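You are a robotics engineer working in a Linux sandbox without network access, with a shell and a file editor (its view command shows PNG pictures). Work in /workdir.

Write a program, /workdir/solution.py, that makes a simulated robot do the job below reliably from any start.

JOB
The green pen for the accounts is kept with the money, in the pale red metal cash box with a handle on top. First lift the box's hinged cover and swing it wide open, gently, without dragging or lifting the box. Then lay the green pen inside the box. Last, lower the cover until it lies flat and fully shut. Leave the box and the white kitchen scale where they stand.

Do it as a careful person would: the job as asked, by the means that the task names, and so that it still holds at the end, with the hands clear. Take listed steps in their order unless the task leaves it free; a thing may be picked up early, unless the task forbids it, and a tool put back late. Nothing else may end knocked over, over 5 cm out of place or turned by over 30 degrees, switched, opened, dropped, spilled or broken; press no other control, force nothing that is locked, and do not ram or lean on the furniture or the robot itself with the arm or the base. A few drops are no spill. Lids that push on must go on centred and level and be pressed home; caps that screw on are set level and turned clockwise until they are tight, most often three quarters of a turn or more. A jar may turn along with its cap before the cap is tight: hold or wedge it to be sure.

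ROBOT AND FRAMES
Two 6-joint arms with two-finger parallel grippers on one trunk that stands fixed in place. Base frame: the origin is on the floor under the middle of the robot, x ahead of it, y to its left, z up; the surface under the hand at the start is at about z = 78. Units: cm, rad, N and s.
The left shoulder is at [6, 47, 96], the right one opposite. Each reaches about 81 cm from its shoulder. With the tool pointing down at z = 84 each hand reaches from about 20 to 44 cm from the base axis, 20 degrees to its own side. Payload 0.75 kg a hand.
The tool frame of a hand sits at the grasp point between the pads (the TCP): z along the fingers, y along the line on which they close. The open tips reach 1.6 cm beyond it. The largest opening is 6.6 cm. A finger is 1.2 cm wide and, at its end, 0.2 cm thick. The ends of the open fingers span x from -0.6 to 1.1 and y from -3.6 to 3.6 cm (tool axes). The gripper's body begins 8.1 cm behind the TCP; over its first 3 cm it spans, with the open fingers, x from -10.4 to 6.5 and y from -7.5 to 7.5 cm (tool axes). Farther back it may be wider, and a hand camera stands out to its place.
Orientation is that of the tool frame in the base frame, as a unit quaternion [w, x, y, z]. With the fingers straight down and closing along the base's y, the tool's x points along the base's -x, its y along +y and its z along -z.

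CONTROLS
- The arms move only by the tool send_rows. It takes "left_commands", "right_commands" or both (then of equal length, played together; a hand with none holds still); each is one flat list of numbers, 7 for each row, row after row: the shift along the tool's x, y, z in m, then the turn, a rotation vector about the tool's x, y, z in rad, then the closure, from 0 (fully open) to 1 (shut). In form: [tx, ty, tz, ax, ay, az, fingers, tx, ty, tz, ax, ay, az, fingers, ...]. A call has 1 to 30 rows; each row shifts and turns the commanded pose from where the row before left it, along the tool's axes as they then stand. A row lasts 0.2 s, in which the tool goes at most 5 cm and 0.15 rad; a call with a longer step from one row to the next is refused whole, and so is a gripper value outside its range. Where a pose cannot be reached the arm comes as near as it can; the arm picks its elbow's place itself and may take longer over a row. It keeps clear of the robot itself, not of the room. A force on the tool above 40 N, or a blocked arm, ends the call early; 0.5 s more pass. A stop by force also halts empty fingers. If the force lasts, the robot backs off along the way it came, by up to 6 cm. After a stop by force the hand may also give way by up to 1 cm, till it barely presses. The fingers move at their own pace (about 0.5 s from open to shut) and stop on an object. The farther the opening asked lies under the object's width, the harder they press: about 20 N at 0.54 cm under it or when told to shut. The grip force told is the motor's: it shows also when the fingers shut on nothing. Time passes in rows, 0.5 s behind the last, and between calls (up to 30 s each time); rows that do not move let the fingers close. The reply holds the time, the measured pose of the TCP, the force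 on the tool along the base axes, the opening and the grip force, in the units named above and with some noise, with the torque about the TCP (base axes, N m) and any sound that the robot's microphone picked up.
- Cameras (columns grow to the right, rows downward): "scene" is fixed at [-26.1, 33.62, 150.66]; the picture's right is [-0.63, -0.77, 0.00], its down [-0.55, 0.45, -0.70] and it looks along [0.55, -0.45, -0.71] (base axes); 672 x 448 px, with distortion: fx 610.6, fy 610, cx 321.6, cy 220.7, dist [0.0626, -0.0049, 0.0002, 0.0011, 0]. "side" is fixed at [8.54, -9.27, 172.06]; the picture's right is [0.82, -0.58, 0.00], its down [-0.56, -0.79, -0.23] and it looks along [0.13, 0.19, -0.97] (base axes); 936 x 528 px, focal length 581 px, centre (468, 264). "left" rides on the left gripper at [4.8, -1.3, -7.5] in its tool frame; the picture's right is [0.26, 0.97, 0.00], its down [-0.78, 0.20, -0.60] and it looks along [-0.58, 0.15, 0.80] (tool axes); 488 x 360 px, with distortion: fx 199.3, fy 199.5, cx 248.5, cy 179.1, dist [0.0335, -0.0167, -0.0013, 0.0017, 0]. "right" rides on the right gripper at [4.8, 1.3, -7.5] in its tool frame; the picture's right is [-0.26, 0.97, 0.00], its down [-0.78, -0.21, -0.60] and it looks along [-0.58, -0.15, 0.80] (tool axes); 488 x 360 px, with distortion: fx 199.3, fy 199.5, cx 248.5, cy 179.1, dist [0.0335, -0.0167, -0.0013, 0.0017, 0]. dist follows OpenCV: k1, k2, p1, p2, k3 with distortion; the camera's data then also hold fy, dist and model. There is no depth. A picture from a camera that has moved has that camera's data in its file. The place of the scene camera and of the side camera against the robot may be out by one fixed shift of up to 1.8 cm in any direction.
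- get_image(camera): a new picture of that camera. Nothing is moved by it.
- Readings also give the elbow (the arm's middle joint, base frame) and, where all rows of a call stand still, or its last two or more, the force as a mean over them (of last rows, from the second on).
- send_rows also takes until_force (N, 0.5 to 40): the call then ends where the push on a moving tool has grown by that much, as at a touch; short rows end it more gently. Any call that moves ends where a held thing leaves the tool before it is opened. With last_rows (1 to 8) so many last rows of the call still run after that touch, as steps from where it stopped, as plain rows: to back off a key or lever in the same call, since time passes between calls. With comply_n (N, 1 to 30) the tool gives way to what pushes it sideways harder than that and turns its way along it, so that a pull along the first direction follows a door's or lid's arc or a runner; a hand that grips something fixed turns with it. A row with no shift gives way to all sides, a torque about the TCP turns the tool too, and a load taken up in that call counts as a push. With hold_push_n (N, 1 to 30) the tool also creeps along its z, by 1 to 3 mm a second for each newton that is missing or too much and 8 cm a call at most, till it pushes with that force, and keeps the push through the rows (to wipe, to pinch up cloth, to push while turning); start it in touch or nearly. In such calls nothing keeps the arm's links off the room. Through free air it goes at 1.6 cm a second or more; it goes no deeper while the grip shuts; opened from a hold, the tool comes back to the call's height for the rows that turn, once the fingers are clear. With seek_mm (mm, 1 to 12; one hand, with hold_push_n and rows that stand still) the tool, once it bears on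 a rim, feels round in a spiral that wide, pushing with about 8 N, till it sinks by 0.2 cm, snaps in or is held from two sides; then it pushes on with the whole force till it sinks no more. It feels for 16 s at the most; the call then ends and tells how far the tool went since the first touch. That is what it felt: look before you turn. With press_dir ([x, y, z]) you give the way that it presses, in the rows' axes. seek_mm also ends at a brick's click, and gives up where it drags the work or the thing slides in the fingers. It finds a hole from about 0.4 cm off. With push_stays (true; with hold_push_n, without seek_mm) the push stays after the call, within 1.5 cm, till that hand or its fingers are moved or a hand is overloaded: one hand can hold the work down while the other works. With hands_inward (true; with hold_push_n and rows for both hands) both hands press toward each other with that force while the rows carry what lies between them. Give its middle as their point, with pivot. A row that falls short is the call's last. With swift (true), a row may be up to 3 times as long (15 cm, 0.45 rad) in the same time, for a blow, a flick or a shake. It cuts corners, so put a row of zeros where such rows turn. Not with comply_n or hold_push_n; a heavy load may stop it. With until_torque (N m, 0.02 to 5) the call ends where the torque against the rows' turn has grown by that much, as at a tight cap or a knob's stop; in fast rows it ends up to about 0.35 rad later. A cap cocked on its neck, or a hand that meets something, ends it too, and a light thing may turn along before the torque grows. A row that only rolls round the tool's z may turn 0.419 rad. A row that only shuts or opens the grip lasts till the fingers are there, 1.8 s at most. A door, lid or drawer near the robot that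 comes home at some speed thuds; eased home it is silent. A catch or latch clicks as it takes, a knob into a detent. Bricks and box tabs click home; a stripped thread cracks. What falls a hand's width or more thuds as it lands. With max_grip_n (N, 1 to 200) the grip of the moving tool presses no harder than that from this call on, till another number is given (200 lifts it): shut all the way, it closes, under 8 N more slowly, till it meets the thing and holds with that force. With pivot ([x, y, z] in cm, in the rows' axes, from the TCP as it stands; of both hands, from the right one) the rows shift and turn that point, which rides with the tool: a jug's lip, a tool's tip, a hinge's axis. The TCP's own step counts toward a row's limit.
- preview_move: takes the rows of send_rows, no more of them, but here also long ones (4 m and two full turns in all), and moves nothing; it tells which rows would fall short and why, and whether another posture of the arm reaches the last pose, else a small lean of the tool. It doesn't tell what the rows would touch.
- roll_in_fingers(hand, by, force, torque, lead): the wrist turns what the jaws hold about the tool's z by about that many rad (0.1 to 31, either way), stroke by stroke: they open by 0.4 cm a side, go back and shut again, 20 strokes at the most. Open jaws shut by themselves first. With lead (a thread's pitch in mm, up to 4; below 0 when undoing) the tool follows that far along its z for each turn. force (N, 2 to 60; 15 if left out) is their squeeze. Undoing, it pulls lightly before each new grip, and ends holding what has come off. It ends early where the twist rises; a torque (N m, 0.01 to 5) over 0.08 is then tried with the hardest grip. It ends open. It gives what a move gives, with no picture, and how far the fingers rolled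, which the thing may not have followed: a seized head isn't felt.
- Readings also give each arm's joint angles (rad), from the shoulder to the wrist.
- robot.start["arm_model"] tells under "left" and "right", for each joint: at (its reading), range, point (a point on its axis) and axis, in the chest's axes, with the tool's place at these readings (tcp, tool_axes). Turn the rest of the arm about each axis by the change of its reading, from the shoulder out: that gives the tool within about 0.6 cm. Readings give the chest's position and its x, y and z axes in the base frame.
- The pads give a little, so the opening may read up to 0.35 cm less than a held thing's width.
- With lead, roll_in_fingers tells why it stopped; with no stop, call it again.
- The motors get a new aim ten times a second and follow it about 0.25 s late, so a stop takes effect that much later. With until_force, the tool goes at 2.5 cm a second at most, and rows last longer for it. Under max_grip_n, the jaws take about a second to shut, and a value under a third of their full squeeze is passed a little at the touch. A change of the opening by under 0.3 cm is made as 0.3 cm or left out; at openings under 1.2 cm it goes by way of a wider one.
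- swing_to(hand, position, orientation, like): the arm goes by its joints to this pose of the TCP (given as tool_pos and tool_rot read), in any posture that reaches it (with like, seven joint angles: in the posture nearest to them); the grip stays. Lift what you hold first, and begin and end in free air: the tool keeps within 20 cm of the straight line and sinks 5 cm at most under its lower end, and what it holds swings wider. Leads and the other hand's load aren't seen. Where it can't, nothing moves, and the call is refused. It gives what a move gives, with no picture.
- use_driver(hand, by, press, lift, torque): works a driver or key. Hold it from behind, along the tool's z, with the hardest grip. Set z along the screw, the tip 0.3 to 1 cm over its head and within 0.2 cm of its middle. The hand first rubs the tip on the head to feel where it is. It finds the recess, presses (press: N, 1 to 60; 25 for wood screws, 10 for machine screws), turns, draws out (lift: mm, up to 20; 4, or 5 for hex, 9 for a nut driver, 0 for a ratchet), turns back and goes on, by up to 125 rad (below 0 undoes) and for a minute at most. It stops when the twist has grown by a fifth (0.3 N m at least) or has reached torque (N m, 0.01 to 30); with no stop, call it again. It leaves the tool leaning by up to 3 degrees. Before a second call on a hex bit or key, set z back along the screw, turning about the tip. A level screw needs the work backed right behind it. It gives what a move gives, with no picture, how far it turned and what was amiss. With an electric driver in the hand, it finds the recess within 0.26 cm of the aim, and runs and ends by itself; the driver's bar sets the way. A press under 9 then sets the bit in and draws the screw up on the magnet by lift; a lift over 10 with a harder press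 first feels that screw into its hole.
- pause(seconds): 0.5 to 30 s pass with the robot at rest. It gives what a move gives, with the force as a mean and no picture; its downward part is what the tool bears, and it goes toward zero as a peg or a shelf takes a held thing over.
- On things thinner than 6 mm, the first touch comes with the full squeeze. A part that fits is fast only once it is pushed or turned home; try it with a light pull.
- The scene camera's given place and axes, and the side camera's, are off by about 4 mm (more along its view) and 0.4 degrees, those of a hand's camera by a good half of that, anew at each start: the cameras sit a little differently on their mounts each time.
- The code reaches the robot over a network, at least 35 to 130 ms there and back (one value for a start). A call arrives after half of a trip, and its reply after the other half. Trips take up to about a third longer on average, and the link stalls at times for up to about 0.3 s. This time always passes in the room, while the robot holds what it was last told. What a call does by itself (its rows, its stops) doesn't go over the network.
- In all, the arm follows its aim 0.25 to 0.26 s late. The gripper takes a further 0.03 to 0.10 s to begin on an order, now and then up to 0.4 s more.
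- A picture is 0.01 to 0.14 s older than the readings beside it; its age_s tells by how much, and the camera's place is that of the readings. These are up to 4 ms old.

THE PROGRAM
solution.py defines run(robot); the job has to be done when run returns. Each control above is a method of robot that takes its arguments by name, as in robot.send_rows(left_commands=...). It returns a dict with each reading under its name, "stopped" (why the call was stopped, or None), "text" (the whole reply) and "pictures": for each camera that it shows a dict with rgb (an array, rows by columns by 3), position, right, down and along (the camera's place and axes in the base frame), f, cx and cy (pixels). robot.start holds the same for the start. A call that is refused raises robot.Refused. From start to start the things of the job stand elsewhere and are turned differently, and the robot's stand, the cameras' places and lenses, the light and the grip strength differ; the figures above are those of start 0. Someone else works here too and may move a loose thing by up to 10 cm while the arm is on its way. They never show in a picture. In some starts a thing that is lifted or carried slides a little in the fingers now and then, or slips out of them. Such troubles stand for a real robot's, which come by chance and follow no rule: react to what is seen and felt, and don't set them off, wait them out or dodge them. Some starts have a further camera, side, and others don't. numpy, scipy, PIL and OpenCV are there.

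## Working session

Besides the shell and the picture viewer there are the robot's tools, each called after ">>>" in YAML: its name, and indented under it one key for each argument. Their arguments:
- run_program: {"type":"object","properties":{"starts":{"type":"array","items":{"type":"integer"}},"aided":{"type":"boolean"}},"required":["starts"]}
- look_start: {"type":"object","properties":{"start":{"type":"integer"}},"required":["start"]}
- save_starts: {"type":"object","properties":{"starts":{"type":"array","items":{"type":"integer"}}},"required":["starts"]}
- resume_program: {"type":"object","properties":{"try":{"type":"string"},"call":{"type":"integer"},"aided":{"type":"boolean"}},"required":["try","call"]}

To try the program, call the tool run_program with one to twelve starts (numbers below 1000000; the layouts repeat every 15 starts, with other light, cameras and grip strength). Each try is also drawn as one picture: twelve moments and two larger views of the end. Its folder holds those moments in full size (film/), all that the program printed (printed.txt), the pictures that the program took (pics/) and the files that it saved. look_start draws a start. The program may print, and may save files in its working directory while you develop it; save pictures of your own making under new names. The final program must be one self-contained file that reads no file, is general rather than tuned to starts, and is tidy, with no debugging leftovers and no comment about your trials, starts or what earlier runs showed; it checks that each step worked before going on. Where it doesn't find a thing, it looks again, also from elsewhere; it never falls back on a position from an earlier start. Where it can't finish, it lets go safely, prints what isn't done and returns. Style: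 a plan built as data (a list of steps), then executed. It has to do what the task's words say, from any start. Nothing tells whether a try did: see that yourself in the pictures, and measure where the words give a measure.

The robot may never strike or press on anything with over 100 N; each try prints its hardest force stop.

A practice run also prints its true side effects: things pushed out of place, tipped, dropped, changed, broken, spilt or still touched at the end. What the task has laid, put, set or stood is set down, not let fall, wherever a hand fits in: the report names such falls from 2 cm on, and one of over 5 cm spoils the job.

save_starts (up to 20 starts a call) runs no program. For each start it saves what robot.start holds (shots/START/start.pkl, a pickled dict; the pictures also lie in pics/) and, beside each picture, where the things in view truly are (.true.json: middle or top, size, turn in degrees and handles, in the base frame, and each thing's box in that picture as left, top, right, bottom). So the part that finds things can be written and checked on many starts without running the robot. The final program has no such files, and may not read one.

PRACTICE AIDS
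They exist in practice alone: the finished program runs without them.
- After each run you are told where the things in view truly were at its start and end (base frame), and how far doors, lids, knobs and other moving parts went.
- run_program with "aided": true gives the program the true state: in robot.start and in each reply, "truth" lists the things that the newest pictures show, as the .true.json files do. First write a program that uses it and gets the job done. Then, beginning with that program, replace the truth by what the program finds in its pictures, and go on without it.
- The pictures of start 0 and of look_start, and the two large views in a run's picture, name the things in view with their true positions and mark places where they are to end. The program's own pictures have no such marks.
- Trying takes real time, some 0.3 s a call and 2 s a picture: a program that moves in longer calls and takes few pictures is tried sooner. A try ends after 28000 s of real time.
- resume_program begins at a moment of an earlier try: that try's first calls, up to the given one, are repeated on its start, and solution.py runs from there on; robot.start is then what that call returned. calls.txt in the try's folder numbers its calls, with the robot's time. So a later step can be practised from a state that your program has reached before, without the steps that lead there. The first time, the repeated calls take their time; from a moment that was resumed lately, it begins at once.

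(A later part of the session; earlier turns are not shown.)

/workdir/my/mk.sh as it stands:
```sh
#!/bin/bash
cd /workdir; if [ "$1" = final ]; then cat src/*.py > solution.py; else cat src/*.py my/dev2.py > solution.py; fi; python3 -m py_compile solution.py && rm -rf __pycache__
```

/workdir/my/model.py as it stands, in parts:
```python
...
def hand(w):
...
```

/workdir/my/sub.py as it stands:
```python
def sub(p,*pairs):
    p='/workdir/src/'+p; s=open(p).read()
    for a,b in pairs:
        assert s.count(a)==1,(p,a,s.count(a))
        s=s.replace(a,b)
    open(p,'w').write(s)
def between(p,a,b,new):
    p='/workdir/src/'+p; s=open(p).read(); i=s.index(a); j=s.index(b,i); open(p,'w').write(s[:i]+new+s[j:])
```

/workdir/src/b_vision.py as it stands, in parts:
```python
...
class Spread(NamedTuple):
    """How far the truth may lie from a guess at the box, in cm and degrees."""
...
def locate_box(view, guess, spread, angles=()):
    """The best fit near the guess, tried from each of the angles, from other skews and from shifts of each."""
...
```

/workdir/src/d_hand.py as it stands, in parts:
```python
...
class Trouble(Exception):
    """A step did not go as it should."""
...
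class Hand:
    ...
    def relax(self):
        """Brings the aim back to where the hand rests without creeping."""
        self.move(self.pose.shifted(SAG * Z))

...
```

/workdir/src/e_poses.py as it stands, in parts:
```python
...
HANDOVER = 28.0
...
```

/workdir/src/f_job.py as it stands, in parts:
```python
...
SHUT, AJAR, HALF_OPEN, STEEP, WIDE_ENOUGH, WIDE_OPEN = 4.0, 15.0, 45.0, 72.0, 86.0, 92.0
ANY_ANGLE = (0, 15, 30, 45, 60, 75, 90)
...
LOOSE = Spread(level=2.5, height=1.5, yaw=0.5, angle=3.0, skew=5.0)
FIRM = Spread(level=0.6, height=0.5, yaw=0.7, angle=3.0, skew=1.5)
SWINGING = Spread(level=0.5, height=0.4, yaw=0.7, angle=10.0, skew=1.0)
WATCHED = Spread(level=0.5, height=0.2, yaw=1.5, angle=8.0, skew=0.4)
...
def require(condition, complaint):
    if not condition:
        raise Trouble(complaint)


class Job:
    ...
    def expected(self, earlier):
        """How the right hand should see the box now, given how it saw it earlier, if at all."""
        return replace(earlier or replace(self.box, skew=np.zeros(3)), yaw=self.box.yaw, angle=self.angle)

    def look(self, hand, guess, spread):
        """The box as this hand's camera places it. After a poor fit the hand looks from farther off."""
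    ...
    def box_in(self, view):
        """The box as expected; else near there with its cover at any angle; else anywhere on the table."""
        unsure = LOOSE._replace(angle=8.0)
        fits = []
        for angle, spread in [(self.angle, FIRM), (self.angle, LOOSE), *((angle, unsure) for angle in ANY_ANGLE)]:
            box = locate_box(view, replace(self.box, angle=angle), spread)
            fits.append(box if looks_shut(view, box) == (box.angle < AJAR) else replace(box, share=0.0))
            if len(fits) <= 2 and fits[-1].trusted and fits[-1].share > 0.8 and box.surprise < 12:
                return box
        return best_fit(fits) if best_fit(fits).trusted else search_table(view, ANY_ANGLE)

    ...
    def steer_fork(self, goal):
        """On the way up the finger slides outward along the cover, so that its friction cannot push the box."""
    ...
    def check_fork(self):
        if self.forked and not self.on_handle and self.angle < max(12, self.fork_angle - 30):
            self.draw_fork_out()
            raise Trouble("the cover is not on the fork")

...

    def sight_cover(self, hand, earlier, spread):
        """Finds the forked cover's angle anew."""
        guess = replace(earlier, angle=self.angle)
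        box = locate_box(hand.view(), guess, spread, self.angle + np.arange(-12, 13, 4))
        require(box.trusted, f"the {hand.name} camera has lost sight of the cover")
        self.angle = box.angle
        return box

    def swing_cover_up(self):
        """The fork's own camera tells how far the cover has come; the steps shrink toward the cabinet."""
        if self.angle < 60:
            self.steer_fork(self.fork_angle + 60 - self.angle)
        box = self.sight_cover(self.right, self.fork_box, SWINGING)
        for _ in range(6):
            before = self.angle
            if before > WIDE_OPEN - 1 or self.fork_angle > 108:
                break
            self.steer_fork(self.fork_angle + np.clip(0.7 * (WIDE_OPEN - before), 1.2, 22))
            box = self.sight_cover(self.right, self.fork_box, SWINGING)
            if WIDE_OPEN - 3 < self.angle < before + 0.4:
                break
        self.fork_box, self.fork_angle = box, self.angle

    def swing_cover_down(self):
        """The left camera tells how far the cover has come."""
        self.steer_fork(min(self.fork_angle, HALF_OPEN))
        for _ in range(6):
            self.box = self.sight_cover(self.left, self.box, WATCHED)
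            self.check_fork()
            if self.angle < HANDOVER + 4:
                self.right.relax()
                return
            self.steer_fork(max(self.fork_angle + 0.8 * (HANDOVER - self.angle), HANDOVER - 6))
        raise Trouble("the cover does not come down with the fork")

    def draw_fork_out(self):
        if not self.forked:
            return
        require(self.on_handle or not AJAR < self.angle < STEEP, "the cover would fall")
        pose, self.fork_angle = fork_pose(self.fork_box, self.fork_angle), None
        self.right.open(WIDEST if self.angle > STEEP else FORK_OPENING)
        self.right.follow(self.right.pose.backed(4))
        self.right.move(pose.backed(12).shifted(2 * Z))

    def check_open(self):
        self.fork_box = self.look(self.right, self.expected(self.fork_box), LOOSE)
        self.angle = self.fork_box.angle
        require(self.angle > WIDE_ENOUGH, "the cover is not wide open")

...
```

```bash
cd /workdir/my; python3 - <<'E'
from sub import *
between('f_job.py','    def sight_cover(','    def draw_fork_out(','''    def sight_cover(self, hand, earlier, spread):
        """Finds the forked cover's angle anew. Gives the box, or None if the camera does not make it out."""
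        view, guess = hand.view(), replace(earlier, angle=self.angle)
        for slack in (1, 2):
            box = locate_box(view, guess, Spread(*np.multiply(spread, slack)), self.angle + np.arange(-12, 13, 4))
            if box.trusted:
                self.angle = box.angle
                return box
        return None

    def swing_cover_up(self):
        """The fork's own camera tells how far the cover has come; the steps shrink toward the cabinet.

        Failing that, the cover is only brought to where it stays up, to be looked at from farther off.
        """
        step, before = max(0, 60 - self.angle), 0
        for _ in range(7):
            self.steer_fork(self.fork_angle + step)
            box = self.sight_cover(self.right, self.fork_box, SWINGING)
            if box is None:
                self.steer_fork(self.fork_angle + max(0, STEEP + 4 - self.angle))
                return
            if self.angle > WIDE_OPEN - 1 or WIDE_OPEN - 3 < self.angle < before + 0.4 or self.fork_angle > 108:
                break
            step, before = np.clip(0.7 * (WIDE_OPEN - self.angle), 1.2, 22), self.angle
        self.fork_box, self.fork_angle = box, self.angle

    def swing_cover_down(self):
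        """The left camera tells how far the cover has come."""
        self.steer_fork(min(self.fork_angle, HALF_OPEN))
        for _ in range(6):
            box = self.sight_cover(self.left, self.box, WATCHED)
            require(box, "the left camera has lost sight of the cover")
            self.box = box
            self.check_fork()
            if self.angle < HANDOVER + 4:
                self.right.relax()
                return
            self.steer_fork(max(self.fork_angle + 0.8 * (HANDOVER - self.angle), HANDOVER - 6))
        raise Trouble("the cover does not come down with the fork")

''')
sub('f_job.py',('self.fork_box = self.look(self.right, self.expected(self.fork_box), LOOSE)','self.fork_box = self.look(self.right, self.expected(self.fork_box), UNSURE)'),
('''        unsure = LOOSE._replace(angle=8.0)
''',''),('*((angle, unsure) for angle in ANY_ANGLE)]','*((angle, UNSURE) for angle in ANY_ANGLE)]'),
('FIRM = Spread(','UNSURE = Spread(level=2.5, height=1.5, yaw=0.5, angle=8.0, skew=5.0)\nFIRM = Spread('))
E
./mk.sh; cd ../runs; grep -H "left the tool" */out.txt | grep '!!' | cut -c1-110; grep -H -E "slipped" */out.txt | cut -c1-160
```

```text
012_start68/out.txt:!! 92 raise_right ['heard: thud, thud', 'stopped in row 10 (right hand): the held thing le
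020_start61/out.txt:!! 174 swing_cover_down ['stopped in row 2 (right hand): the held thing left the tool; the
020_start67/out.txt:!! 123 swing_cover_down ['stopped in row 1 (right hand): the held thing left the tool; the
020_start72/out.txt:!! 123 swing_cover_down ['stopped in row 3 (right hand): the held thing left the tool; the
023_start90/out.txt:!! 98 raise_right ['stopped in row 4 (right hand): the held thing left the tool; the comma
023_start92/out.txt:!! 94 pick_up_pen ['stopped in row 2 (right hand): the held thing left the tool; the comma
023_start93/out.txt:!! 99 pick_up_pen ['stopped in row 3 (right hand): the held thing left the tool; the comma
```

>>> run_program:
  starts: [91,95,96,97,98,99,100,101,102,103]
  aided: true

```text
start 91: the program ran to its end; ended at 232 s after 177 calls; force stops 0; side effects: none; picture: runs/025_start91/film.png
truly, at the start (base frame, cm): cash box lid middle [39.9, -1.9, 84.7], turned to -0.0 degrees (shut 0.0, open 100.0); pen middle [29.9, -10.6, 78.5], turned -88.0 degrees; fenugreek drawer middle [53.2, -23.5, 111.9], slid to 0.0 (shut 0.0, open 11.3); pepper drawer middle [53.2, -23.5, 102.4], slid to 0.0 (shut 0.0, open 11.3); cardamom drawer middle [53.2, -11.2, 111.9], slid to 0.0 (shut 0.0, open 11.3); coriander drawer middle [53.2, -11.2, 102.4], slid to 0.0 (shut 0.0, open 11.3); fenugreek packet middle [55.0, -23.5, 110.4], turned -90.0 degrees; cardamom packet middle [55.0, -11.2, 110.4], turned -90.0 degrees; turmeric drawer middle [53.2, 13.4, 102.4], slid to 0.0 (shut 0.0, open 11.3); cumin drawer middle [53.2, 1.1, 102.4], slid to 0.0 (shut 0.0, open 11.3); curry powder drawer middle [53.2, 13.4, 111.9], slid to 0.0 (shut 0.0, open 11.3); cloves drawer middle [53.2, 1.1,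 111.9], slid to 0.0 (shut 0.0, open 11.3); peanuts drawer middle [53.2, -23.5, 121.4], slid to 0.0 (shut 0.0, open 11.3); dried anchovies drawer middle [53.2, -11.2, 121.4], slid to 0.0 (shut 0.0, open 11.3); curry powder packet middle [55.0, 13.4, 110.4], turned -90.0 degrees; cloves packet middle [55.0, 1.1, 110.4], turned -90.0 degrees
truly, at the end (base frame, cm): cash box lid middle [39.6, -1.6, 84.7], turned to -0.0 degrees (shut 0.0, open 100.0); pen middle [39.6, -2.7, 79.1], turned -89.0 degrees; kitchen scale tare button middle [41.4, -30.4, 79.9], slid to -0.0 (shut 0.0, open 0.2); coconut jam can middle [47.0, 30.2, 84.0], turned -81.0 degrees; sweet corn can middle [47.1, 38.1, 84.0], turned -95.0 degrees; turmeric drawer middle [53.2, 13.4, 102.4], slid to 0.0 (shut 0.0, open 11.3); lychees can middle [38.1, 54.6, 84.0], turned -98.0 degrees; curry powder drawer middle [53.2, 13.4, 111.9], slid to 0.0 (shut 0.0, open 11.3); lychees can middle [47.0, 46.5, 84.0], turned -81.0 degrees; pepper drawer middle [53.2, -23.5, 102.4], slid to 0.0 (shut 0.0, open 11.3); curry powder packet middle [55.0, 13.4, 110.4], turned -90.0 degrees; fenugreek drawer middle [53.2, -23.5, 111.9], slid to 0.0 (shut 0.0, open 11.3)
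truly, parts that move: cash box lid turns from 0 (shut) to 100 (open) degrees: -0 at the start, -0 to 91.6 on the way, -0 at the end; fenugreek drawer slides from 0 (shut) to 113 (open) mm: 0 at the start, 0 to 0 on the way, 0 at the end; pepper drawer slides from 0 (shut) to 113 (open) mm: 0 at the start, 0 to 0 on the way, 0 at the end; cardamom drawer slides from 0 (shut) to 113 (open) mm: 0 at the start, 0 to 0 on the way, 0 at the end; coriander drawer slides from 0 (shut) to 113 (open) mm: 0 at the start, 0 to 0 on the way, 0 at the end; turmeric drawer slides from 0 (shut) to 113 (open) mm: 0 at the start, 0 to 0 on the way, 0 at the end; cumin drawer slides from 0 (shut) to 113 (open) mm: 0 at the start, 0 to 0 on the way, 0 at the end; curry powder drawer slides from 0 (shut) to 113 (open) mm: 0 at the start, 0 to 0 on the way, 0 at the end
Done: the green pen is in the box and the cover is shut.

start 95: the program ran to its end; ended at 356 s after 279 calls; force stops 0; side effects: none; picture: runs/025_start95/film.png
truly, at the start (base frame, cm): cash box lid middle [39.9, 8.8, 84.7], turned to -0.0 degrees (shut 0.0, open 100.0); pen middle [32.4, -12.4, 78.5], turned 66.0 degrees; coriander drawer middle [53.2, -11.1, 102.4], slid to 0.0 (shut 0.0, open 11.3); cardamom drawer middle [53.2, -11.1, 111.9], slid to 0.0 (shut 0.0, open 11.3); cumin drawer middle [53.2, 1.2, 102.4], slid to 0.0 (shut 0.0, open 11.3); cloves drawer middle [53.2, 1.2, 111.9], slid to 0.0 (shut 0.0, open 11.3); turmeric drawer middle [53.2, 13.5, 102.4], slid to 0.0 (shut 0.0, open 11.3); curry powder drawer middle [53.2, 13.5, 111.9], slid to 0.0 (shut 0.0, open 11.3); cardamom packet middle [55.0, -11.1, 110.4], turned -90.0 degrees; cloves packet middle [55.0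, 1.1, 110.4], turned -90.0 degrees; curry powder packet middle [55.0, 13.5, 110.4], turned -90.0 degrees; dried anchovies drawer middle [53.2, -11.1, 121.4], slid to 0.0 (shut 0.0, open 11.3); sugar drawer middle [53.2, 1.2, 121.4], slid to 0.0 (shut 0.0, open 11.3); dried anchovies packet middle [55.0, -11.1, 119.9], turned -90.0 degrees; pepper drawer middle [53.2, -23.4, 102.4], slid to 0.0 (shut 0.0, open 11.3); fenugreek drawer middle [53.2, -23.4, 111.9], slid to 0.0 (shut 0.0, open 11.3)
truly, at the end (base frame, cm): cash box lid middle [39.3, 8.9, 84.7], turned to -0.0 degrees (shut 0.0, open 100.0); pen middle [41.0, 8.6, 79.0], turned 91.0 degrees; coconut jam can middle [47.0, 30.2, 84.0], turned -81.0 degrees; cash box middle [39.5, 8.9, 81.0], turned -89.0 degrees; sweet corn can middle [47.1, 38.1, 84.0], turned -95.0 degrees; kitchen scale tare button middle [41.4, -19.7, 79.9], slid to -0.0 (shut 0.0, open 0.2); turmeric drawer middle [53.2, 13.5, 102.4], slid to 0.0 (shut 0.0, open 11.3); lychees can middle [38.1, 54.6, 84.0], turned -98.0 degrees; curry powder drawer middle [53.2, 13.5, 111.9], slid to 0.0 (shut 0.0, open 11.3); pepper drawer middle [53.2, -23.4, 102.4], slid to 0.0 (shut 0.0, open 11.3); lychees can middle [47.0, 46.5, 84.0], turned -81.0 degrees; curry powder packet middle [55.0, 13.5, 110.4], turned -90.0 degrees; fenugreek drawer middle [53.2, -23.4, 111.9], slid to 0.0 (shut 0.0, open 11.3); pepper packet middle [55.0, -23.4, 100.9]
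truly, parts that move: cash box lid turns from 0 (shut) to 100 (open) degrees: -0 at the start, -0 to 90.9 on the way, -0 at the end; coriander drawer slides from 0 (shut) to 113 (open) mm: 0 at the start, 0 to 0 on the way, 0 at the end; cardamom drawer slides from 0 (shut) to 113 (open) mm: 0 at the start, 0 to 0 on the way, 0 at the end; cumin drawer slides from 0 (shut) to 113 (open) mm: 0 at the start, 0 to 0 on the way, 0 at the end; cloves drawer slides from 0 (shut) to 113 (open) mm: 0 at the start, 0 to 0 on the way, 0 at the end; turmeric drawer slides from 0 (shut) to 113 (open) mm: 0 at the start, 0 to 0 on the way, 0 at the end; curry powder drawer slides from 0 (shut) to 113 (open) mm: 0 at the start, 0 to 0 on the way, 0 at the end; dried anchovies drawer slides from 0 (shut) to 113 (open) mm: 0 at the start, 0 to 0 on the way, 0 at the end
Trouble in the step 'lay the green pen in the box': the right arm was stopped: stopped in row 3 (right hand): the held thing left the tool; the commanded pose is now the measured one
Trouble in the step 'lay the green pen in the box': the pen is not where it was seen
Trouble in the step 'lay the green pen in the box': the right arm was stopped: stopped in row 1 (right hand): the held thing left the tool; the commanded pose is now the measured one
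Done: the green pen is in the box and the cover is shut.

start 96: the program ran to its end; ended at 242 s after 171 calls; force stops 0; side effects: none; picture: runs/025_start96/film.png
truly, at the start (base frame, cm): cash box lid middle [29.6, 11.0, 84.7], turned to -0.0 degrees (shut 0.0, open 100.0); pen middle [24.1, -19.1, 78.5], turned 67.0 degrees; coriander drawer middle [48.2, -6.1, 102.4], slid to 0.0 (shut 0.0, open 11.3); cardamom drawer middle [48.2, -6.1, 111.9], slid to 0.0 (shut 0.0, open 11.3); cumin drawer middle [48.2, 6.2, 102.4], slid to 0.0 (shut 0.0, open 11.3); cloves drawer middle [48.2, 6.2, 111.9], slid to 0.0 (shut 0.0, open 11.3); curry powder drawer middle [48.2, 18.5, 111.9], slid to 0.0 (shut 0.0, open 11.3); salt drawer middle [48.2, 18.5, 121.4], slid to 0.0 (shut 0.0, open 11.3); cloves packet middle [50.0, 6.1, 110.4], turned -90.0 degrees; cumin packet middle [50.0, 6.2, 100.9]; pepper drawer middle [48.2, -18.4, 102.4], slid to 0.0 (shut 0.0, open 11.3); sugar drawer middle [48.2, 6.2, 121.4], slid to 0.0 (shut 0.0, open 11.3); fenugreek drawer middle [48.2, -18.4, 111.9], slid to 0.0 (shut 0.0, open 11.3); dried anchovies drawer middle [48.2, -6.1, 121.4], slid to 0.0 (shut 0.0, open 11.3); turmeric drawer middle [48.2, 18.5, 102.4], slid to 0.0 (shut 0.0, open 11.3); sugar packet middle [50.0, 6.1, 119.9], turned -90.0 degrees
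truly, at the end (base frame, cm): cash box lid middle [28.3, 11.5, 84.7], turned to -0.0 degrees (shut 0.0, open 100.0); pen middle [26.5, 10.6, 78.9], turned 94.0 degrees; cash box middle [28.5, 11.5, 81.0], turned -88.0 degrees; coconut jam can middle [42.0, 35.2, 84.0], turned -81.0 degrees; turmeric drawer middle [48.2, 18.5, 102.4], slid to 0.0 (shut 0.0, open 11.3); kitchen scale tare button middle [31.1, -17.5, 79.9], slid to -0.0 (shut 0.0, open 0.2); curry powder drawer middle [48.2, 18.5, 111.9], slid to 0.0 (shut 0.0, open 11.3); turmeric packet middle [50.0, 18.5, 100.9]; sweet corn can middle [42.1, 43.1, 84.0], turned -95.0 degrees; salt drawer middle [48.2, 18.5, 121.4], slid to 0.0 (shut 0.0, open 11.3); cumin drawer middle [48.2, 6.2, 102.4], slid to 0.0 (shut 0.0, open 11.3); pepper drawer middle [48.2, -18.4, 102.4], slid to 0.0 (shut 0.0, open 11.3); cloves drawer middle [48.2, 6.2, 111.9], slid to 0.0 (shut 0.0, open 11.3); cumin packet middle [50.0, 6.2, 100.9]; lychees can middle [42.0, 51.5, 84.0], turned -81.0 degrees; fenugreek drawer middle [48.2, -18.4, 111.9], slid to 0.0 (shut 0.0, open 11.3)
truly, parts that move: cash box lid turns from 0 (shut) to 100 (open) degrees: -0 at the start, -0 to 91.2 on the way, -0 at the end; coriander drawer slides from 0 (shut) to 113 (open) mm: 0 at the start, 0 to 0 on the way, 0 at the end; cardamom drawer slides from 0 (shut) to 113 (open) mm: 0 at the start, 0 to 0 on the way, 0 at the end; cumin drawer slides from 0 (shut) to 113 (open) mm: 0 at the start, 0 to 0 on the way, 0 at the end; cloves drawer slides from 0 (shut) to 113 (open) mm: 0 at the start, 0 to 0 on the way, 0 at the end; curry powder drawer slides from 0 (shut) to 113 (open) mm: 0 at the start, 0 to 0 on the way, 0 at the end; salt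 drawer slides from 0 (shut) to 113 (open) mm: 0 at the start, 0 to 0 on the way, 0 at the end; pepper drawer slides from 0 (shut) to 113 (open) mm: 0 at the start, 0 to 0 on the way, 0 at the end
Done: the green pen is in the box and the cover is shut.

start 97: the program ran to its end; ended at 233 s after 181 calls; force stops 0; side effects: none; picture: runs/025_start97/film.png
truly, at the start (base frame, cm): cash box lid middle [39.9, -1.6, 84.7], turned to -0.0 degrees (shut 0.0, open 100.0); pen middle [27.9, -19.4, 78.5], turned 128.0 degrees; coriander drawer middle [53.2, -11.1, 102.4], slid to 0.0 (shut 0.0, open 11.3); cardamom drawer middle [53.2, -11.1, 111.9], slid to 0.0 (shut 0.0, open 11.3); pepper drawer middle [53.2, -23.4, 102.4], slid to 0.0 (shut 0.0, open 11.3); fenugreek drawer middle [53.2, -23.4, 111.9], slid to 0.0 (shut 0.0, open 11.3); turmeric drawer middle [53.2, 13.5, 102.4], slid to 0.0 (shut 0.0, open 11.3); curry powder drawer middle [53.2, 13.5, 111.9], slid to 0.0 (shut 0.0, open 11.3); dried anchovies drawer middle [53.2, -11.1, 121.4], slid to 0.0 (shut 0.0, open 11.3); dried anchovies packet middle [55.0, -11.1, 119.9], turned -90.0 degrees; cumin drawer middle [53.2, 1.2, 102.4], slid to 0.0 (shut 0.0, open 11.3); peanuts drawer middle [53.2, -23.4, 121.4], slid to 0.0 (shut 0.0, open 11.3); cloves drawer middle [53.2, 1.2, 111.9], slid to 0.0 (shut 0.0, open 11.3); peanuts packet middle [55.0, -23.4, 119.9], turned -90.0 degrees; salt drawer middle [53.2, 13.5, 121.4], slid to 0.0 (shut 0.0, open 11.3); sugar drawer middle [53.2, 1.2, 121.4], slid to 0.0 (shut 0.0, open 11.3)
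truly, at the end (base frame, cm): cash box lid middle [39.3, -1.4, 84.7], turned to -0.0 degrees (shut 0.0, open 100.0); pen middle [39.7, -2.4, 79.0], turned 88.0 degrees; kitchen scale tare button middle [41.4, -30.1, 79.9], slid to -0.0 (shut 0.0, open 0.2); coconut jam can middle [47.0, 30.2, 84.0], turned -81.0 degrees; sweet corn can middle [47.1, 38.1, 84.0], turned -95.0 degrees; lychees can middle [38.1, 54.6, 84.0], turned -98.0 degrees; turmeric drawer middle [53.2, 13.5, 102.4], slid to 0.0 (shut 0.0, open 11.3); lychees can middle [47.0, 46.5, 84.0], turned -81.0 degrees; curry powder drawer middle [53.2, 13.5, 111.9], slid to 0.0 (shut 0.0, open 11.3); pepper drawer middle [53.2, -23.4, 102.4], slid to 0.0 (shut 0.0, open 11.3); fenugreek drawer middle [53.2, -23.4, 111.9], slid to 0.0 (shut 0.0, open 11.3); salt drawer middle [53.2, 13.5, 121.4], slid to 0.0 (shut 0.0, open 11.3); coconut jam can middle [55.9, 30.3, 84.0], turned -91.0 degrees
truly, parts that move: cash box lid turns from 0 (shut) to 100 (open) degrees: -0 at the start, -0 to 92.5 on the way, -0 at the end; coriander drawer slides from 0 (shut) to 113 (open) mm: 0 at the start, 0 to 0 on the way, 0 at the end; cardamom drawer slides from 0 (shut) to 113 (open) mm: 0 at the start, 0 to 0 on the way, 0 at the end; pepper drawer slides from 0 (shut) to 113 (open) mm: 0 at the start, 0 to 0 on the way, 0 at the end; fenugreek drawer slides from 0 (shut) to 113 (open) mm: 0 at the start, 0 to 0 on the way, 0 at the end; turmeric drawer slides from 0 (shut) to 113 (open) mm: 0 at the start, 0 to 0 on the way, 0 at the end; curry powder drawer slides from 0 (shut) to 113 (open) mm: 0 at the start, 0 to 0 on the way, 0 at the end; dried anchovies drawer slides from 0 (shut) to 113 (open) mm: 0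 at the start, 0 to 0 on the way, 0 at the end
Done: the green pen is in the box and the cover is shut.

start 98: the program ran to its end; ended at 250 s after 182 calls; force stops 0; side effects: none; picture: runs/025_start98/film.png
truly, at the start (base frame, cm): cash box lid middle [44.9, -6.3, 84.7], turned to -0.0 degrees (shut 0.0, open 100.0); pen middle [29.5, -12.1, 78.5], turned -90.0 degrees; nasi lemak packet middle [46.5, 56.4, 114.3]; cardamom drawer middle [58.2, -26.2, 111.9], slid to 0.0 (shut 0.0, open 11.3); coriander drawer middle [58.2, -26.2, 102.4], slid to 0.0 (shut 0.0, open 11.3); cloves drawer middle [58.2, -13.9, 111.9], slid to 0.0 (shut 0.0, open 11.3); cumin drawer middle [58.2, -13.9, 102.4], slid to 0.0 (shut 0.0, open 11.3); nasi lemak packet middle [46.7, 67.1, 114.3]; packet tray middle [52.0, 62.0, 113.1], turned -90.0 degrees; dried anchovies drawer middle [58.2, -26.2, 121.4], slid to 0.0 (shut 0.0, open 11.3); evaporated milk can middle [42.9, 47.5, 84.0], turned -95.0 degrees; fenugreek drawer middle [58.2, -38.5, 111.9], slid to 0.0 (shut 0.0, open 11.3); sugar drawer middle [58.2, -13.9, 121.4], slid to 0.0 (shut 0.0, open 11.3); pepper drawer middle [58.2, -38.5, 102.4], slid to 0.0 (shut 0.0, open 11.3); lychees can middle [43.1, 39.6, 84.0], turned -98.0 degrees; coconut jam can middle [42.9, 55.9, 84.0], turned -91.0 degrees
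truly, at the end (base frame, cm): cash box lid middle [44.6, -6.2, 84.7], turned to -0.0 degrees (shut 0.0, open 100.0); pen middle [44.1, -6.4, 79.0], turned -91.0 degrees; lychees can middle [43.1, 39.6, 84.0], turned -98.0 degrees; kitchen scale tare button middle [46.4, -34.8, 79.9], slid to -0.0 (shut 0.0, open 0.2); evaporated milk can middle [42.9, 47.5, 84.0], turned -95.0 degrees; lychees can middle [52.0, 31.5, 84.0], turned -81.0 degrees; sweet corn can middle [52.1, 23.1, 84.0], turned -95.0 degrees; lychees can middle [52.2, 39.5, 84.0], turned -81.0 degrees; coconut jam can middle [52.0, 15.2, 84.0], turned -81.0 degrees; nasi lemak packet middle [46.5, 56.4, 114.3]; coconut jam can middle [42.9, 55.9, 84.0], turned -91.0 degrees; pepper drawer middle [58.2, -38.5, 102.4], slid to 0.0 (shut 0.0, open 11.3)
truly, parts that move: cash box lid turns from 0 (shut) to 100 (open) degrees: -0 at the start, -0 to 92.6 on the way, -0 at the end; cardamom drawer slides from 0 (shut) to 113 (open) mm: 0 at the start, 0 to 0 on the way, 0 at the end; coriander drawer slides from 0 (shut) to 113 (open) mm: 0 at the start, 0 to 0 on the way, 0 at the end; cloves drawer slides from 0 (shut) to 113 (open) mm: 0 at the start, 0 to 0 on the way, 0 at the end; cumin drawer slides from 0 (shut) to 113 (open) mm: 0 at the start, 0 to 0 on the way, 0 at the end; dried anchovies drawer slides from 0 (shut) to 113 (open) mm: 0 at the start, 0 to 0 on the way, 0 at the end; fenugreek drawer slides from 0 (shut) to 113 (open) mm: 0 at the start, 0 to 0 on the way, 0 at the end; sugar drawer slides from 0 (shut) to 113 (open) mm: 0 at the start, 0 to 0 on the way, 0 at the end
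Done: the green pen is in the box and the cover is shut.

start 99: the program ran to its end; ended at 240 s after 184 calls; force stops 0; side effects: none; picture: runs/025_start99/film.png
truly, at the start (base frame, cm): cash box lid middle [34.9, 6.5, 84.7], turned to -0.0 degrees (shut 0.0, open 100.0); pen middle [24.8, -18.7, 78.5], turned 101.0 degrees; cloves drawer middle [48.2, 6.1, 111.9], slid to 0.0 (shut 0.0, open 11.3); curry powder drawer middle [48.2, 18.4, 111.9], slid to 0.0 (shut 0.0, open 11.3); pepper drawer middle [48.2, -18.5, 102.4], slid to 0.0 (shut 0.0, open 11.3); coriander drawer middle [48.2, -6.2, 102.4], slid to 0.0 (shut 0.0, open 11.3); fenugreek drawer middle [48.2, -18.5, 111.9], slid to 0.0 (shut 0.0, open 11.3); cardamom drawer middle [48.2, -6.2, 111.9], slid to 0.0 (shut 0.0, open 11.3); cumin drawer middle [48.2, 6.1, 102.4], slid to 0.0 (shut 0.0, open 11.3); turmeric drawer middle [48.2, 18.4, 102.4], slid to 0.0 (shut 0.0, open 11.3); sugar drawer middle [48.2, 6.1, 121.4], slid to 0.0 (shut 0.0, open 11.3); salt drawer middle [48.2, 18.4, 121.4], slid to 0.0 (shut 0.0, open 11.3); cumin packet middle [50.0, 6.1, 100.9]; turmeric packet middle [50.0, 18.4, 100.9]; peanuts drawer middle [48.2, -18.5, 121.4], slid to 0.0 (shut 0.0, open 11.3); dried anchovies drawer middle [48.2, -6.2, 121.4], slid to 0.0 (shut 0.0, open 11.3)
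truly, at the end (base frame, cm): cash box lid middle [33.7, 6.9, 84.7], turned to -0.0 degrees (shut 0.0, open 100.0); pen middle [33.5, 6.3, 79.1], turned 91.0 degrees; coconut jam can middle [42.0, 35.2, 84.0], turned -81.0 degrees; turmeric drawer middle [48.2, 18.4, 102.4], slid to 0.0 (shut 0.0, open 11.3); kitchen scale tare button middle [36.4, -22.0, 79.9], slid to -0.0 (shut 0.0, open 0.2); curry powder drawer middle [48.2, 18.4, 111.9], slid to 0.0 (shut 0.0, open 11.3); cash box middle [33.9, 6.9, 81.0], turned -90.0 degrees; sweet corn can middle [42.1, 43.1, 84.0], turned -95.0 degrees; salt drawer middle [48.2, 18.4, 121.4], slid to 0.0 (shut 0.0, open 11.3); cumin drawer middle [48.2, 6.1, 102.4], slid to 0.0 (shut 0.0, open 11.3); pepper drawer middle [48.2, -18.5, 102.4], slid to 0.0 (shut 0.0, open 11.3); cloves drawer middle [48.2, 6.1, 111.9], slid to 0.0 (shut 0.0, open 11.3); fenugreek drawer middle [48.2, -18.5, 111.9], slid to 0.0 (shut 0.0, open 11.3); lychees can middle [42.0, 51.5, 84.0], turned -81.0 degrees; lychees can middle [33.1, 59.6, 84.0], turned -98.0 degrees; coconut jam can middle [50.9, 35.3, 84.0], turned -91.0 degrees
truly, parts that move: cash box lid turns from 0 (shut) to 100 (open) degrees: -0 at the start, -0 to 91.9 on the way, -0 at the end; cloves drawer slides from 0 (shut) to 113 (open) mm: 0 at the start, 0 to 0 on the way, 0 at the end; curry powder drawer slides from 0 (shut) to 113 (open) mm: 0 at the start, 0 to 0 on the way, 0 at the end; pepper drawer slides from 0 (shut) to 113 (open) mm: 0 at the start, 0 to 0 on the way, 0 at the end; coriander drawer slides from 0 (shut) to 113 (open) mm: 0 at the start, 0 to 0 on the way, 0 at the end; fenugreek drawer slides from 0 (shut) to 113 (open) mm: 0 at the start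, 0 to 0 on the way, 0 at the end; cardamom drawer slides from 0 (shut) to 113 (open) mm: 0 at the start, 0 to 0 on the way, 0 at the end; cumin drawer slides from 0 (shut) to 113 (open) mm: 0 at the start, 0 to 0 on the way, 0 at the end
Done: the green pen is in the box and the cover is shut.

start 100: the program ran to its end; ended at 294 s after 227 calls; force stops 0; side effects: none; picture: runs/025_start100/film.png
truly, at the start (base frame, cm): cash box lid middle [34.8, 1.0, 84.7], turned to -0.0 degrees (shut 0.0, open 100.0); pen middle [26.7, -20.8, 78.5], turned 66.0 degrees; pepper drawer middle [53.2, -28.4, 102.4], slid to 0.0 (shut 0.0, open 11.3); coriander drawer middle [53.2, -16.1, 102.4], slid to 0.0 (shut 0.0, open 11.3); fenugreek drawer middle [53.2, -28.4, 111.9], slid to 0.0 (shut 0.0, open 11.3); cardamom drawer middle [53.2, -16.1, 111.9], slid to 0.0 (shut 0.0, open 11.3); pepper packet middle [55.0, -28.4, 100.9]; peanuts drawer middle [53.2, -28.4, 121.4], slid to 0.0 (shut 0.0, open 11.3); dried anchovies drawer middle [53.2, -16.1, 121.4], slid to 0.0 (shut 0.0, open 11.3); curry powder drawer middle [53.2, 8.5, 111.9], slid to 0.0 (shut 0.0, open 11.3); cumin drawer middle [53.2, -3.8, 102.4], slid to 0.0 (shut 0.0, open 11.3); cloves drawer middle [53.2, -3.8, 111.9], slid to 0.0 (shut 0.0, open 11.3); turmeric drawer middle [53.2, 8.5, 102.4], slid to 0.0 (shut 0.0, open 11.3); kitchen scale tare button middle [36.3, -27.5, 79.9], slid to -0.0 (shut 0.0, open 0.2); salt drawer middle [53.2, 8.5, 121.4], slid to 0.0 (shut 0.0, open 11.3); kitchen scale middle [44.9, -22.0, 78.9], turned -90.0 degrees
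truly, at the end (base frame, cm): cash box lid middle [34.6, 1.3, 84.7], turned to -0.0 degrees (shut 0.0, open 100.0); pen middle [34.3, 0.8, 79.0], turned 90.0 degrees; kitchen scale tare button middle [36.3, -27.5, 79.9], slid to -0.0 (shut 0.0, open 0.2); lychees can middle [38.1, 49.6, 84.0], turned -98.0 degrees; coconut jam can middle [47.0, 25.2, 84.0], turned -81.0 degrees; sweet corn can middle [47.1, 33.1, 84.0], turned -95.0 degrees; lychees can middle [47.0, 41.5, 84.0], turned -81.0 degrees; cash box middle [34.7, 1.4, 81.0], turned -89.0 degrees; pepper drawer middle [53.2, -28.4, 102.4], slid to 0.0 (shut 0.0, open 11.3); fenugreek drawer middle [53.2, -28.4, 111.9], slid to 0.0 (shut 0.0, open 11.3); kitchen scale middle [44.9, -22.0, 78.9], turned -90.0 degrees; evaporated milk can middle [37.9, 57.5, 84.0], turned -95.0 degrees; pepper packet middle [55.0, -28.4, 100.9]; turmeric drawer middle [53.2, 8.5, 102.4], slid to 0.0 (shut 0.0, open 11.3); curry powder drawer middle [53.2, 8.5, 111.9], slid to 0.0 (shut 0.0, open 11.3); lychees can middle [47.1, 49.5, 84.0], turned -80.0 degrees
truly, parts that move: cash box lid turns from 0 (shut) to 100 (open) degrees: -0 at the start, -0 to 92.4 on the way, -0 at the end; pepper drawer slides from 0 (shut) to 113 (open) mm: 0 at the start, 0 to 0 on the way, 0 at the end; coriander drawer slides from 0 (shut) to 113 (open) mm: 0 at the start, 0 to 0 on the way, 0 at the end; fenugreek drawer slides from 0 (shut) to 113 (open) mm: 0 at the start, 0 to 0 on the way, 0 at the end; cardamom drawer slides from 0 (shut) to 113 (open) mm: 0 at the start, 0 to 0 on the way, 0 at the end; peanuts drawer slides from 0 (shut) to 113 (open) mm: 0 at the start, 0 to 0 on the way, 0 at the end; dried anchovies drawer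 slides from 0 (shut) to 113 (open) mm: 0 at the start, 0 to 0 on the way, 0 at the end; curry powder drawer slides from 0 (shut) to 113 (open) mm: 0 at the start, 0 to 0 on the way, 0 at the end
Trouble in the step 'lay the green pen in the box': the pen has been moved
Trouble in the step 'lay the green pen in the box': the right arm was stopped: stopped in row 6 (right hand): the held thing left the tool; the commanded pose is now the measured one
Done: the green pen is in the box and the cover is shut.

start 101: the program ran to its end; ended at 248 s after 180 calls; force stops 0; side effects: none; picture: runs/025_start101/film.png
truly, at the start (base frame, cm): cash box lid middle [44.9, 1.0, 84.7], turned to -0.0 degrees (shut 0.0, open 100.0); pen middle [31.1, -18.5, 78.5], turned 73.0 degrees; turmeric drawer middle [58.2, 13.5, 102.4], slid to 0.0 (shut 0.0, open 11.3); curry powder drawer middle [58.2, 13.5, 111.9], slid to 0.0 (shut 0.0, open 11.3); cardamom drawer middle [58.2, -11.1, 111.9], slid to 0.0 (shut 0.0, open 11.3); coriander drawer middle [58.2, -11.1, 102.4], slid to 0.0 (shut 0.0, open 11.3); cumin drawer middle [58.2, 1.2, 102.4], slid to 0.0 (shut 0.0, open 11.3); cloves drawer middle [58.2, 1.2, 111.9], slid to 0.0 (shut 0.0, open 11.3); dried anchovies drawer middle [58.2, -11.1, 121.4], slid to 0.0 (shut 0.0, open 11.3); fenugreek drawer middle [58.2, -23.4, 111.9], slid to 0.0 (shut 0.0, open 11.3); salt drawer middle [58.2, 13.5, 121.4], slid to 0.0 (shut 0.0, open 11.3); cash box middle [45.0, 1.0, 81.0], turned -90.0 degrees; pepper drawer middle [58.2, -23.4, 102.4], slid to 0.0 (shut 0.0, open 11.3); sugar drawer middle [58.2, 1.2, 121.4], slid to 0.0 (shut 0.0, open 11.3); peanuts drawer middle [58.2, -23.4, 121.4],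 slid to 0.0 (shut 0.0, open 11.3); peanuts packet middle [60.0, -23.4, 119.9], turned -90.0 degrees
truly, at the end (base frame, cm): cash box lid middle [44.1, 1.3, 84.7], turned to -0.0 degrees (shut 0.0, open 100.0); pen middle [44.0, 0.6, 79.1], turned 89.0 degrees; kitchen scale tare button middle [46.4, -27.5, 79.9], slid to -0.0 (shut 0.0, open 0.2); coconut jam can middle [52.0, 30.2, 84.0], turned -81.0 degrees; sweet corn can middle [52.1, 38.1, 84.0], turned -95.0 degrees; lychees can middle [43.1, 54.6, 84.0], turned -98.0 degrees
truly, parts that move: cash box lid turns from 0 (shut) to 100 (open) degrees: -0 at the start, -0 to 92.7 on the way, -0 at the end; turmeric drawer slides from 0 (shut) to 113 (open) mm: 0 at the start, 0 to 0 on the way, 0 at the end; curry powder drawer slides from 0 (shut) to 113 (open) mm: 0 at the start, 0 to 0 on the way, 0 at the end; cardamom drawer slides from 0 (shut) to 113 (open) mm: 0 at the start, 0 to 0 on the way, 0 at the end; coriander drawer slides from 0 (shut) to 113 (open) mm: 0 at the start, 0 to 0 on the way, 0 at the end; cumin drawer slides from 0 (shut) to 113 (open) mm: 0 at the start, 0 to 0 on the way, 0 at the end; cloves drawer slides from 0 (shut) to 113 (open) mm: 0 at the start, 0 to 0 on the way, 0 at the end; dried anchovies drawer slides from 0 (shut) to 113 (open) mm: 0 at the start, 0 to 0 on the way, 0 at the end
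Done: the green pen is in the box and the cover is shut.

start 102: the program ran to its end; ended at 242 s after 176 calls; force stops 0; side effects: none; picture: runs/025_start102/film.png
truly, at the start (base frame, cm): cash box lid middle [39.9, -11.1, 84.7], turned to -0.0 degrees (shut 0.0, open 100.0); pen middle [28.2, -41.3, 78.5], turned 84.0 degrees; nasi lemak packet middle [41.5, 51.4, 114.3]; nasi lemak packet middle [41.7, 62.1, 114.3]; packet tray middle [47.0, 57.0, 113.1], turned -90.0 degrees; nasi lemak packet middle [52.2, 51.5, 114.3]; dried anchovies drawer middle [53.2, -31.1, 121.4], slid to 0.0 (shut 0.0, open 11.3); cardamom drawer middle [53.2, -31.1, 111.9], slid to 0.0 (shut 0.0, open 11.3); sugar drawer middle [53.2, -18.8, 121.4], slid to 0.0 (shut 0.0, open 11.3); cloves drawer middle [53.2, -18.8, 111.9], slid to 0.0 (shut 0.0, open 11.3); nasi lemak packet middle [52.1, 62.1, 114.3]; sesame drawer middle [53.2, -31.1, 130.9], slid to 0.0 (shut 0.0, open 11.3); coriander drawer middle [53.2, -31.1, 102.4], slid to 0.0 (shut 0.0, open 11.3); peanuts drawer middle [53.2, -43.4, 121.4], slid to 0.0 (shut 0.0, open 11.3); fenugreek drawer middle [53.2, -43.4, 111.9], slid to 0.0 (shut 0.0, open 11.3); nasi lemak packet middle [41.7, 72.8, 114.3]
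truly, at the end (base frame, cm): cash box lid middle [39.9, -9.8, 84.7], turned to -0.0 degrees (shut 0.0, open 100.0); pen middle [40.0, -10.2, 79.0], turned 91.0 degrees; lychees can middle [38.1, 34.6, 84.0], turned -98.0 degrees; evaporated milk can middle [37.9, 42.5, 84.0], turned -95.0 degrees; kitchen scale tare button middle [41.4, -39.6, 79.9], slid to -0.0 (shut 0.0, open 0.2); lychees can middle [47.0, 26.5, 84.0], turned -81.0 degrees; coconut jam can middle [37.9, 50.9, 84.0], turned -91.0 degrees; lychees can middle [47.1, 34.5, 84.0], turned -80.0 degrees; sweet corn can middle [47.1, 18.1, 84.0], turned -95.0 degrees; pepper drawer middle [53.2, -43.4, 102.4], slid to 0.0 (shut 0.0, open 11.3); coriander drawer middle [53.2, -31.1, 102.4], slid to 0.0 (shut 0.0, open 11.3); evaporated milk can middle [47.2, 42.6, 84.0], turned -82.0 degrees; fenugreek drawer middle [53.2, -43.4, 111.9], slid to 0.0 (shut 0.0, open 11.3); coconut jam can middle [47.0, 10.2, 84.0], turned -81.0 degrees; cardamom drawer middle [53.2, -31.1, 111.9], slid to 0.0 (shut 0.0, open 11.3); pepper packet middle [55.0, -43.4, 100.9]
truly, parts that move: cash box lid turns from 0 (shut) to 100 (open) degrees: -0 at the start, -0 to 93.4 on the way, -0 at the end; dried anchovies drawer slides from 0 (shut) to 113 (open) mm: 0 at the start, 0 to 0 on the way, 0 at the end; cardamom drawer slides from 0 (shut) to 113 (open) mm: 0 at the start, 0 to 0 on the way, 0 at the end; sugar drawer slides from 0 (shut) to 113 (open) mm: 0 at the start, 0 to 0 on the way, 0 at the end; cloves drawer slides from 0 (shut) to 113 (open) mm: 0 at the start, 0 to 0 on the way, 0 at the end; sesame drawer slides from 0 (shut) to 113 (open) mm: 0 at the start, 0 to 0 on the way, 0 at the end; coriander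 drawer slides from 0 (shut) to 113 (open) mm: 0 at the start, 0 to 0 on the way, 0 at the end; peanuts drawer slides from 0 (shut) to 113 (open) mm: 0 at the start, 0 to 0 on the way, 0 at the end
Done: the green pen is in the box and the cover is shut.

start 103: the program ran to its end; ended at 277 s after 213 calls; force stops 0; side effects: none; picture: runs/025_start103/film.png
truly, at the start (base frame, cm): cash box lid middle [40.0, 11.0, 84.7], turned to -0.0 degrees (shut 0.0, open 100.0); pen middle [31.6, -12.9, 78.5], turned 109.0 degrees; curry powder drawer middle [58.2, 18.5, 111.9], slid to 0.0 (shut 0.0, open 11.3); turmeric drawer middle [58.2, 18.5, 102.4], slid to 0.0 (shut 0.0, open 11.3); cardamom drawer middle [58.2, -6.1, 111.9], slid to 0.0 (shut 0.0, open 11.3); coriander drawer middle [58.2, -6.1, 102.4], slid to 0.0 (shut 0.0, open 11.3); salt drawer middle [58.2, 18.5, 121.4], slid to 0.0 (shut 0.0, open 11.3); fenugreek drawer middle [58.2, -18.4, 111.9], slid to 0.0 (shut 0.0, open 11.3); pepper drawer middle [58.2, -18.4, 102.4], slid to 0.0 (shut 0.0, open 11.3); cloves drawer middle [58.2, 6.2, 111.9], slid to 0.0 (shut 0.0, open 11.3); dried anchovies drawer middle [58.2, -6.1, 121.4], slid to 0.0 (shut 0.0, open 11.3); kitchen scale tare button middle [41.5, -17.5, 79.9], slid to -0.0 (shut 0.0, open 0.2); cumin drawer middle [58.2, 6.2, 102.4], slid to 0.0 (shut 0.0, open 11.3); cash box middle [40.1, 11.0, 81.0], turned -90.0 degrees; peanuts drawer middle [58.2, -18.4, 121.4], slid to 0.0 (shut 0.0, open 11.3); sugar drawer middle [58.2, 6.2, 121.4], slid to 0.0 (shut 0.0, open 11.3)
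truly, at the end (base frame, cm): cash box lid middle [39.8, 11.2, 84.7], turned to -0.0 degrees (shut 0.0, open 100.0); pen middle [39.7, 11.3, 79.2], turned 90.0 degrees; cash box middle [39.9, 11.2, 81.0], turned -90.0 degrees; kitchen scale tare button middle [41.5, -17.5, 79.9], slid to -0.0 (shut 0.0, open 0.2); coconut jam can middle [52.0, 35.2, 84.0], turned -81.0 degrees; turmeric drawer middle [58.2, 18.5, 102.4], slid to 0.0 (shut 0.0, open 11.3)
truly, parts that move: cash box lid turns from 0 (shut) to 100 (open) degrees: -0 at the start, -0 to 92.5 on the way, -0 at the end; curry powder drawer slides from 0 (shut) to 113 (open) mm: 0 at the start, 0 to 0 on the way, 0 at the end; turmeric drawer slides from 0 (shut) to 113 (open) mm: 0 at the start, 0 to 0 on the way, 0 at the end; cardamom drawer slides from 0 (shut) to 113 (open) mm: 0 at the start, 0 to 0 on the way, 0 at the end; coriander drawer slides from 0 (shut) to 113 (open) mm: 0 at the start, 0 to 0 on the way, 0 at the end; salt drawer slides from 0 (shut) to 113 (open) mm: 0 at the start, 0 to 0 on the way, 0 at the end; fenugreek drawer slides from 0 (shut) to 113 (open) mm: 0 at the start, 0 to 0 on the way, 0 at the end; pepper drawer slides from 0 (shut) to 113 (open) mm: 0 at the start, 0 to 0 on the way, 0 at the end
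Trouble in the step 'lay the green pen in the box': the right arm was stopped: stopped in row 1 (right hand): the held thing left the tool; the commanded pose is now the measured one
Done: the green pen is in the box and the cover is shut.
```

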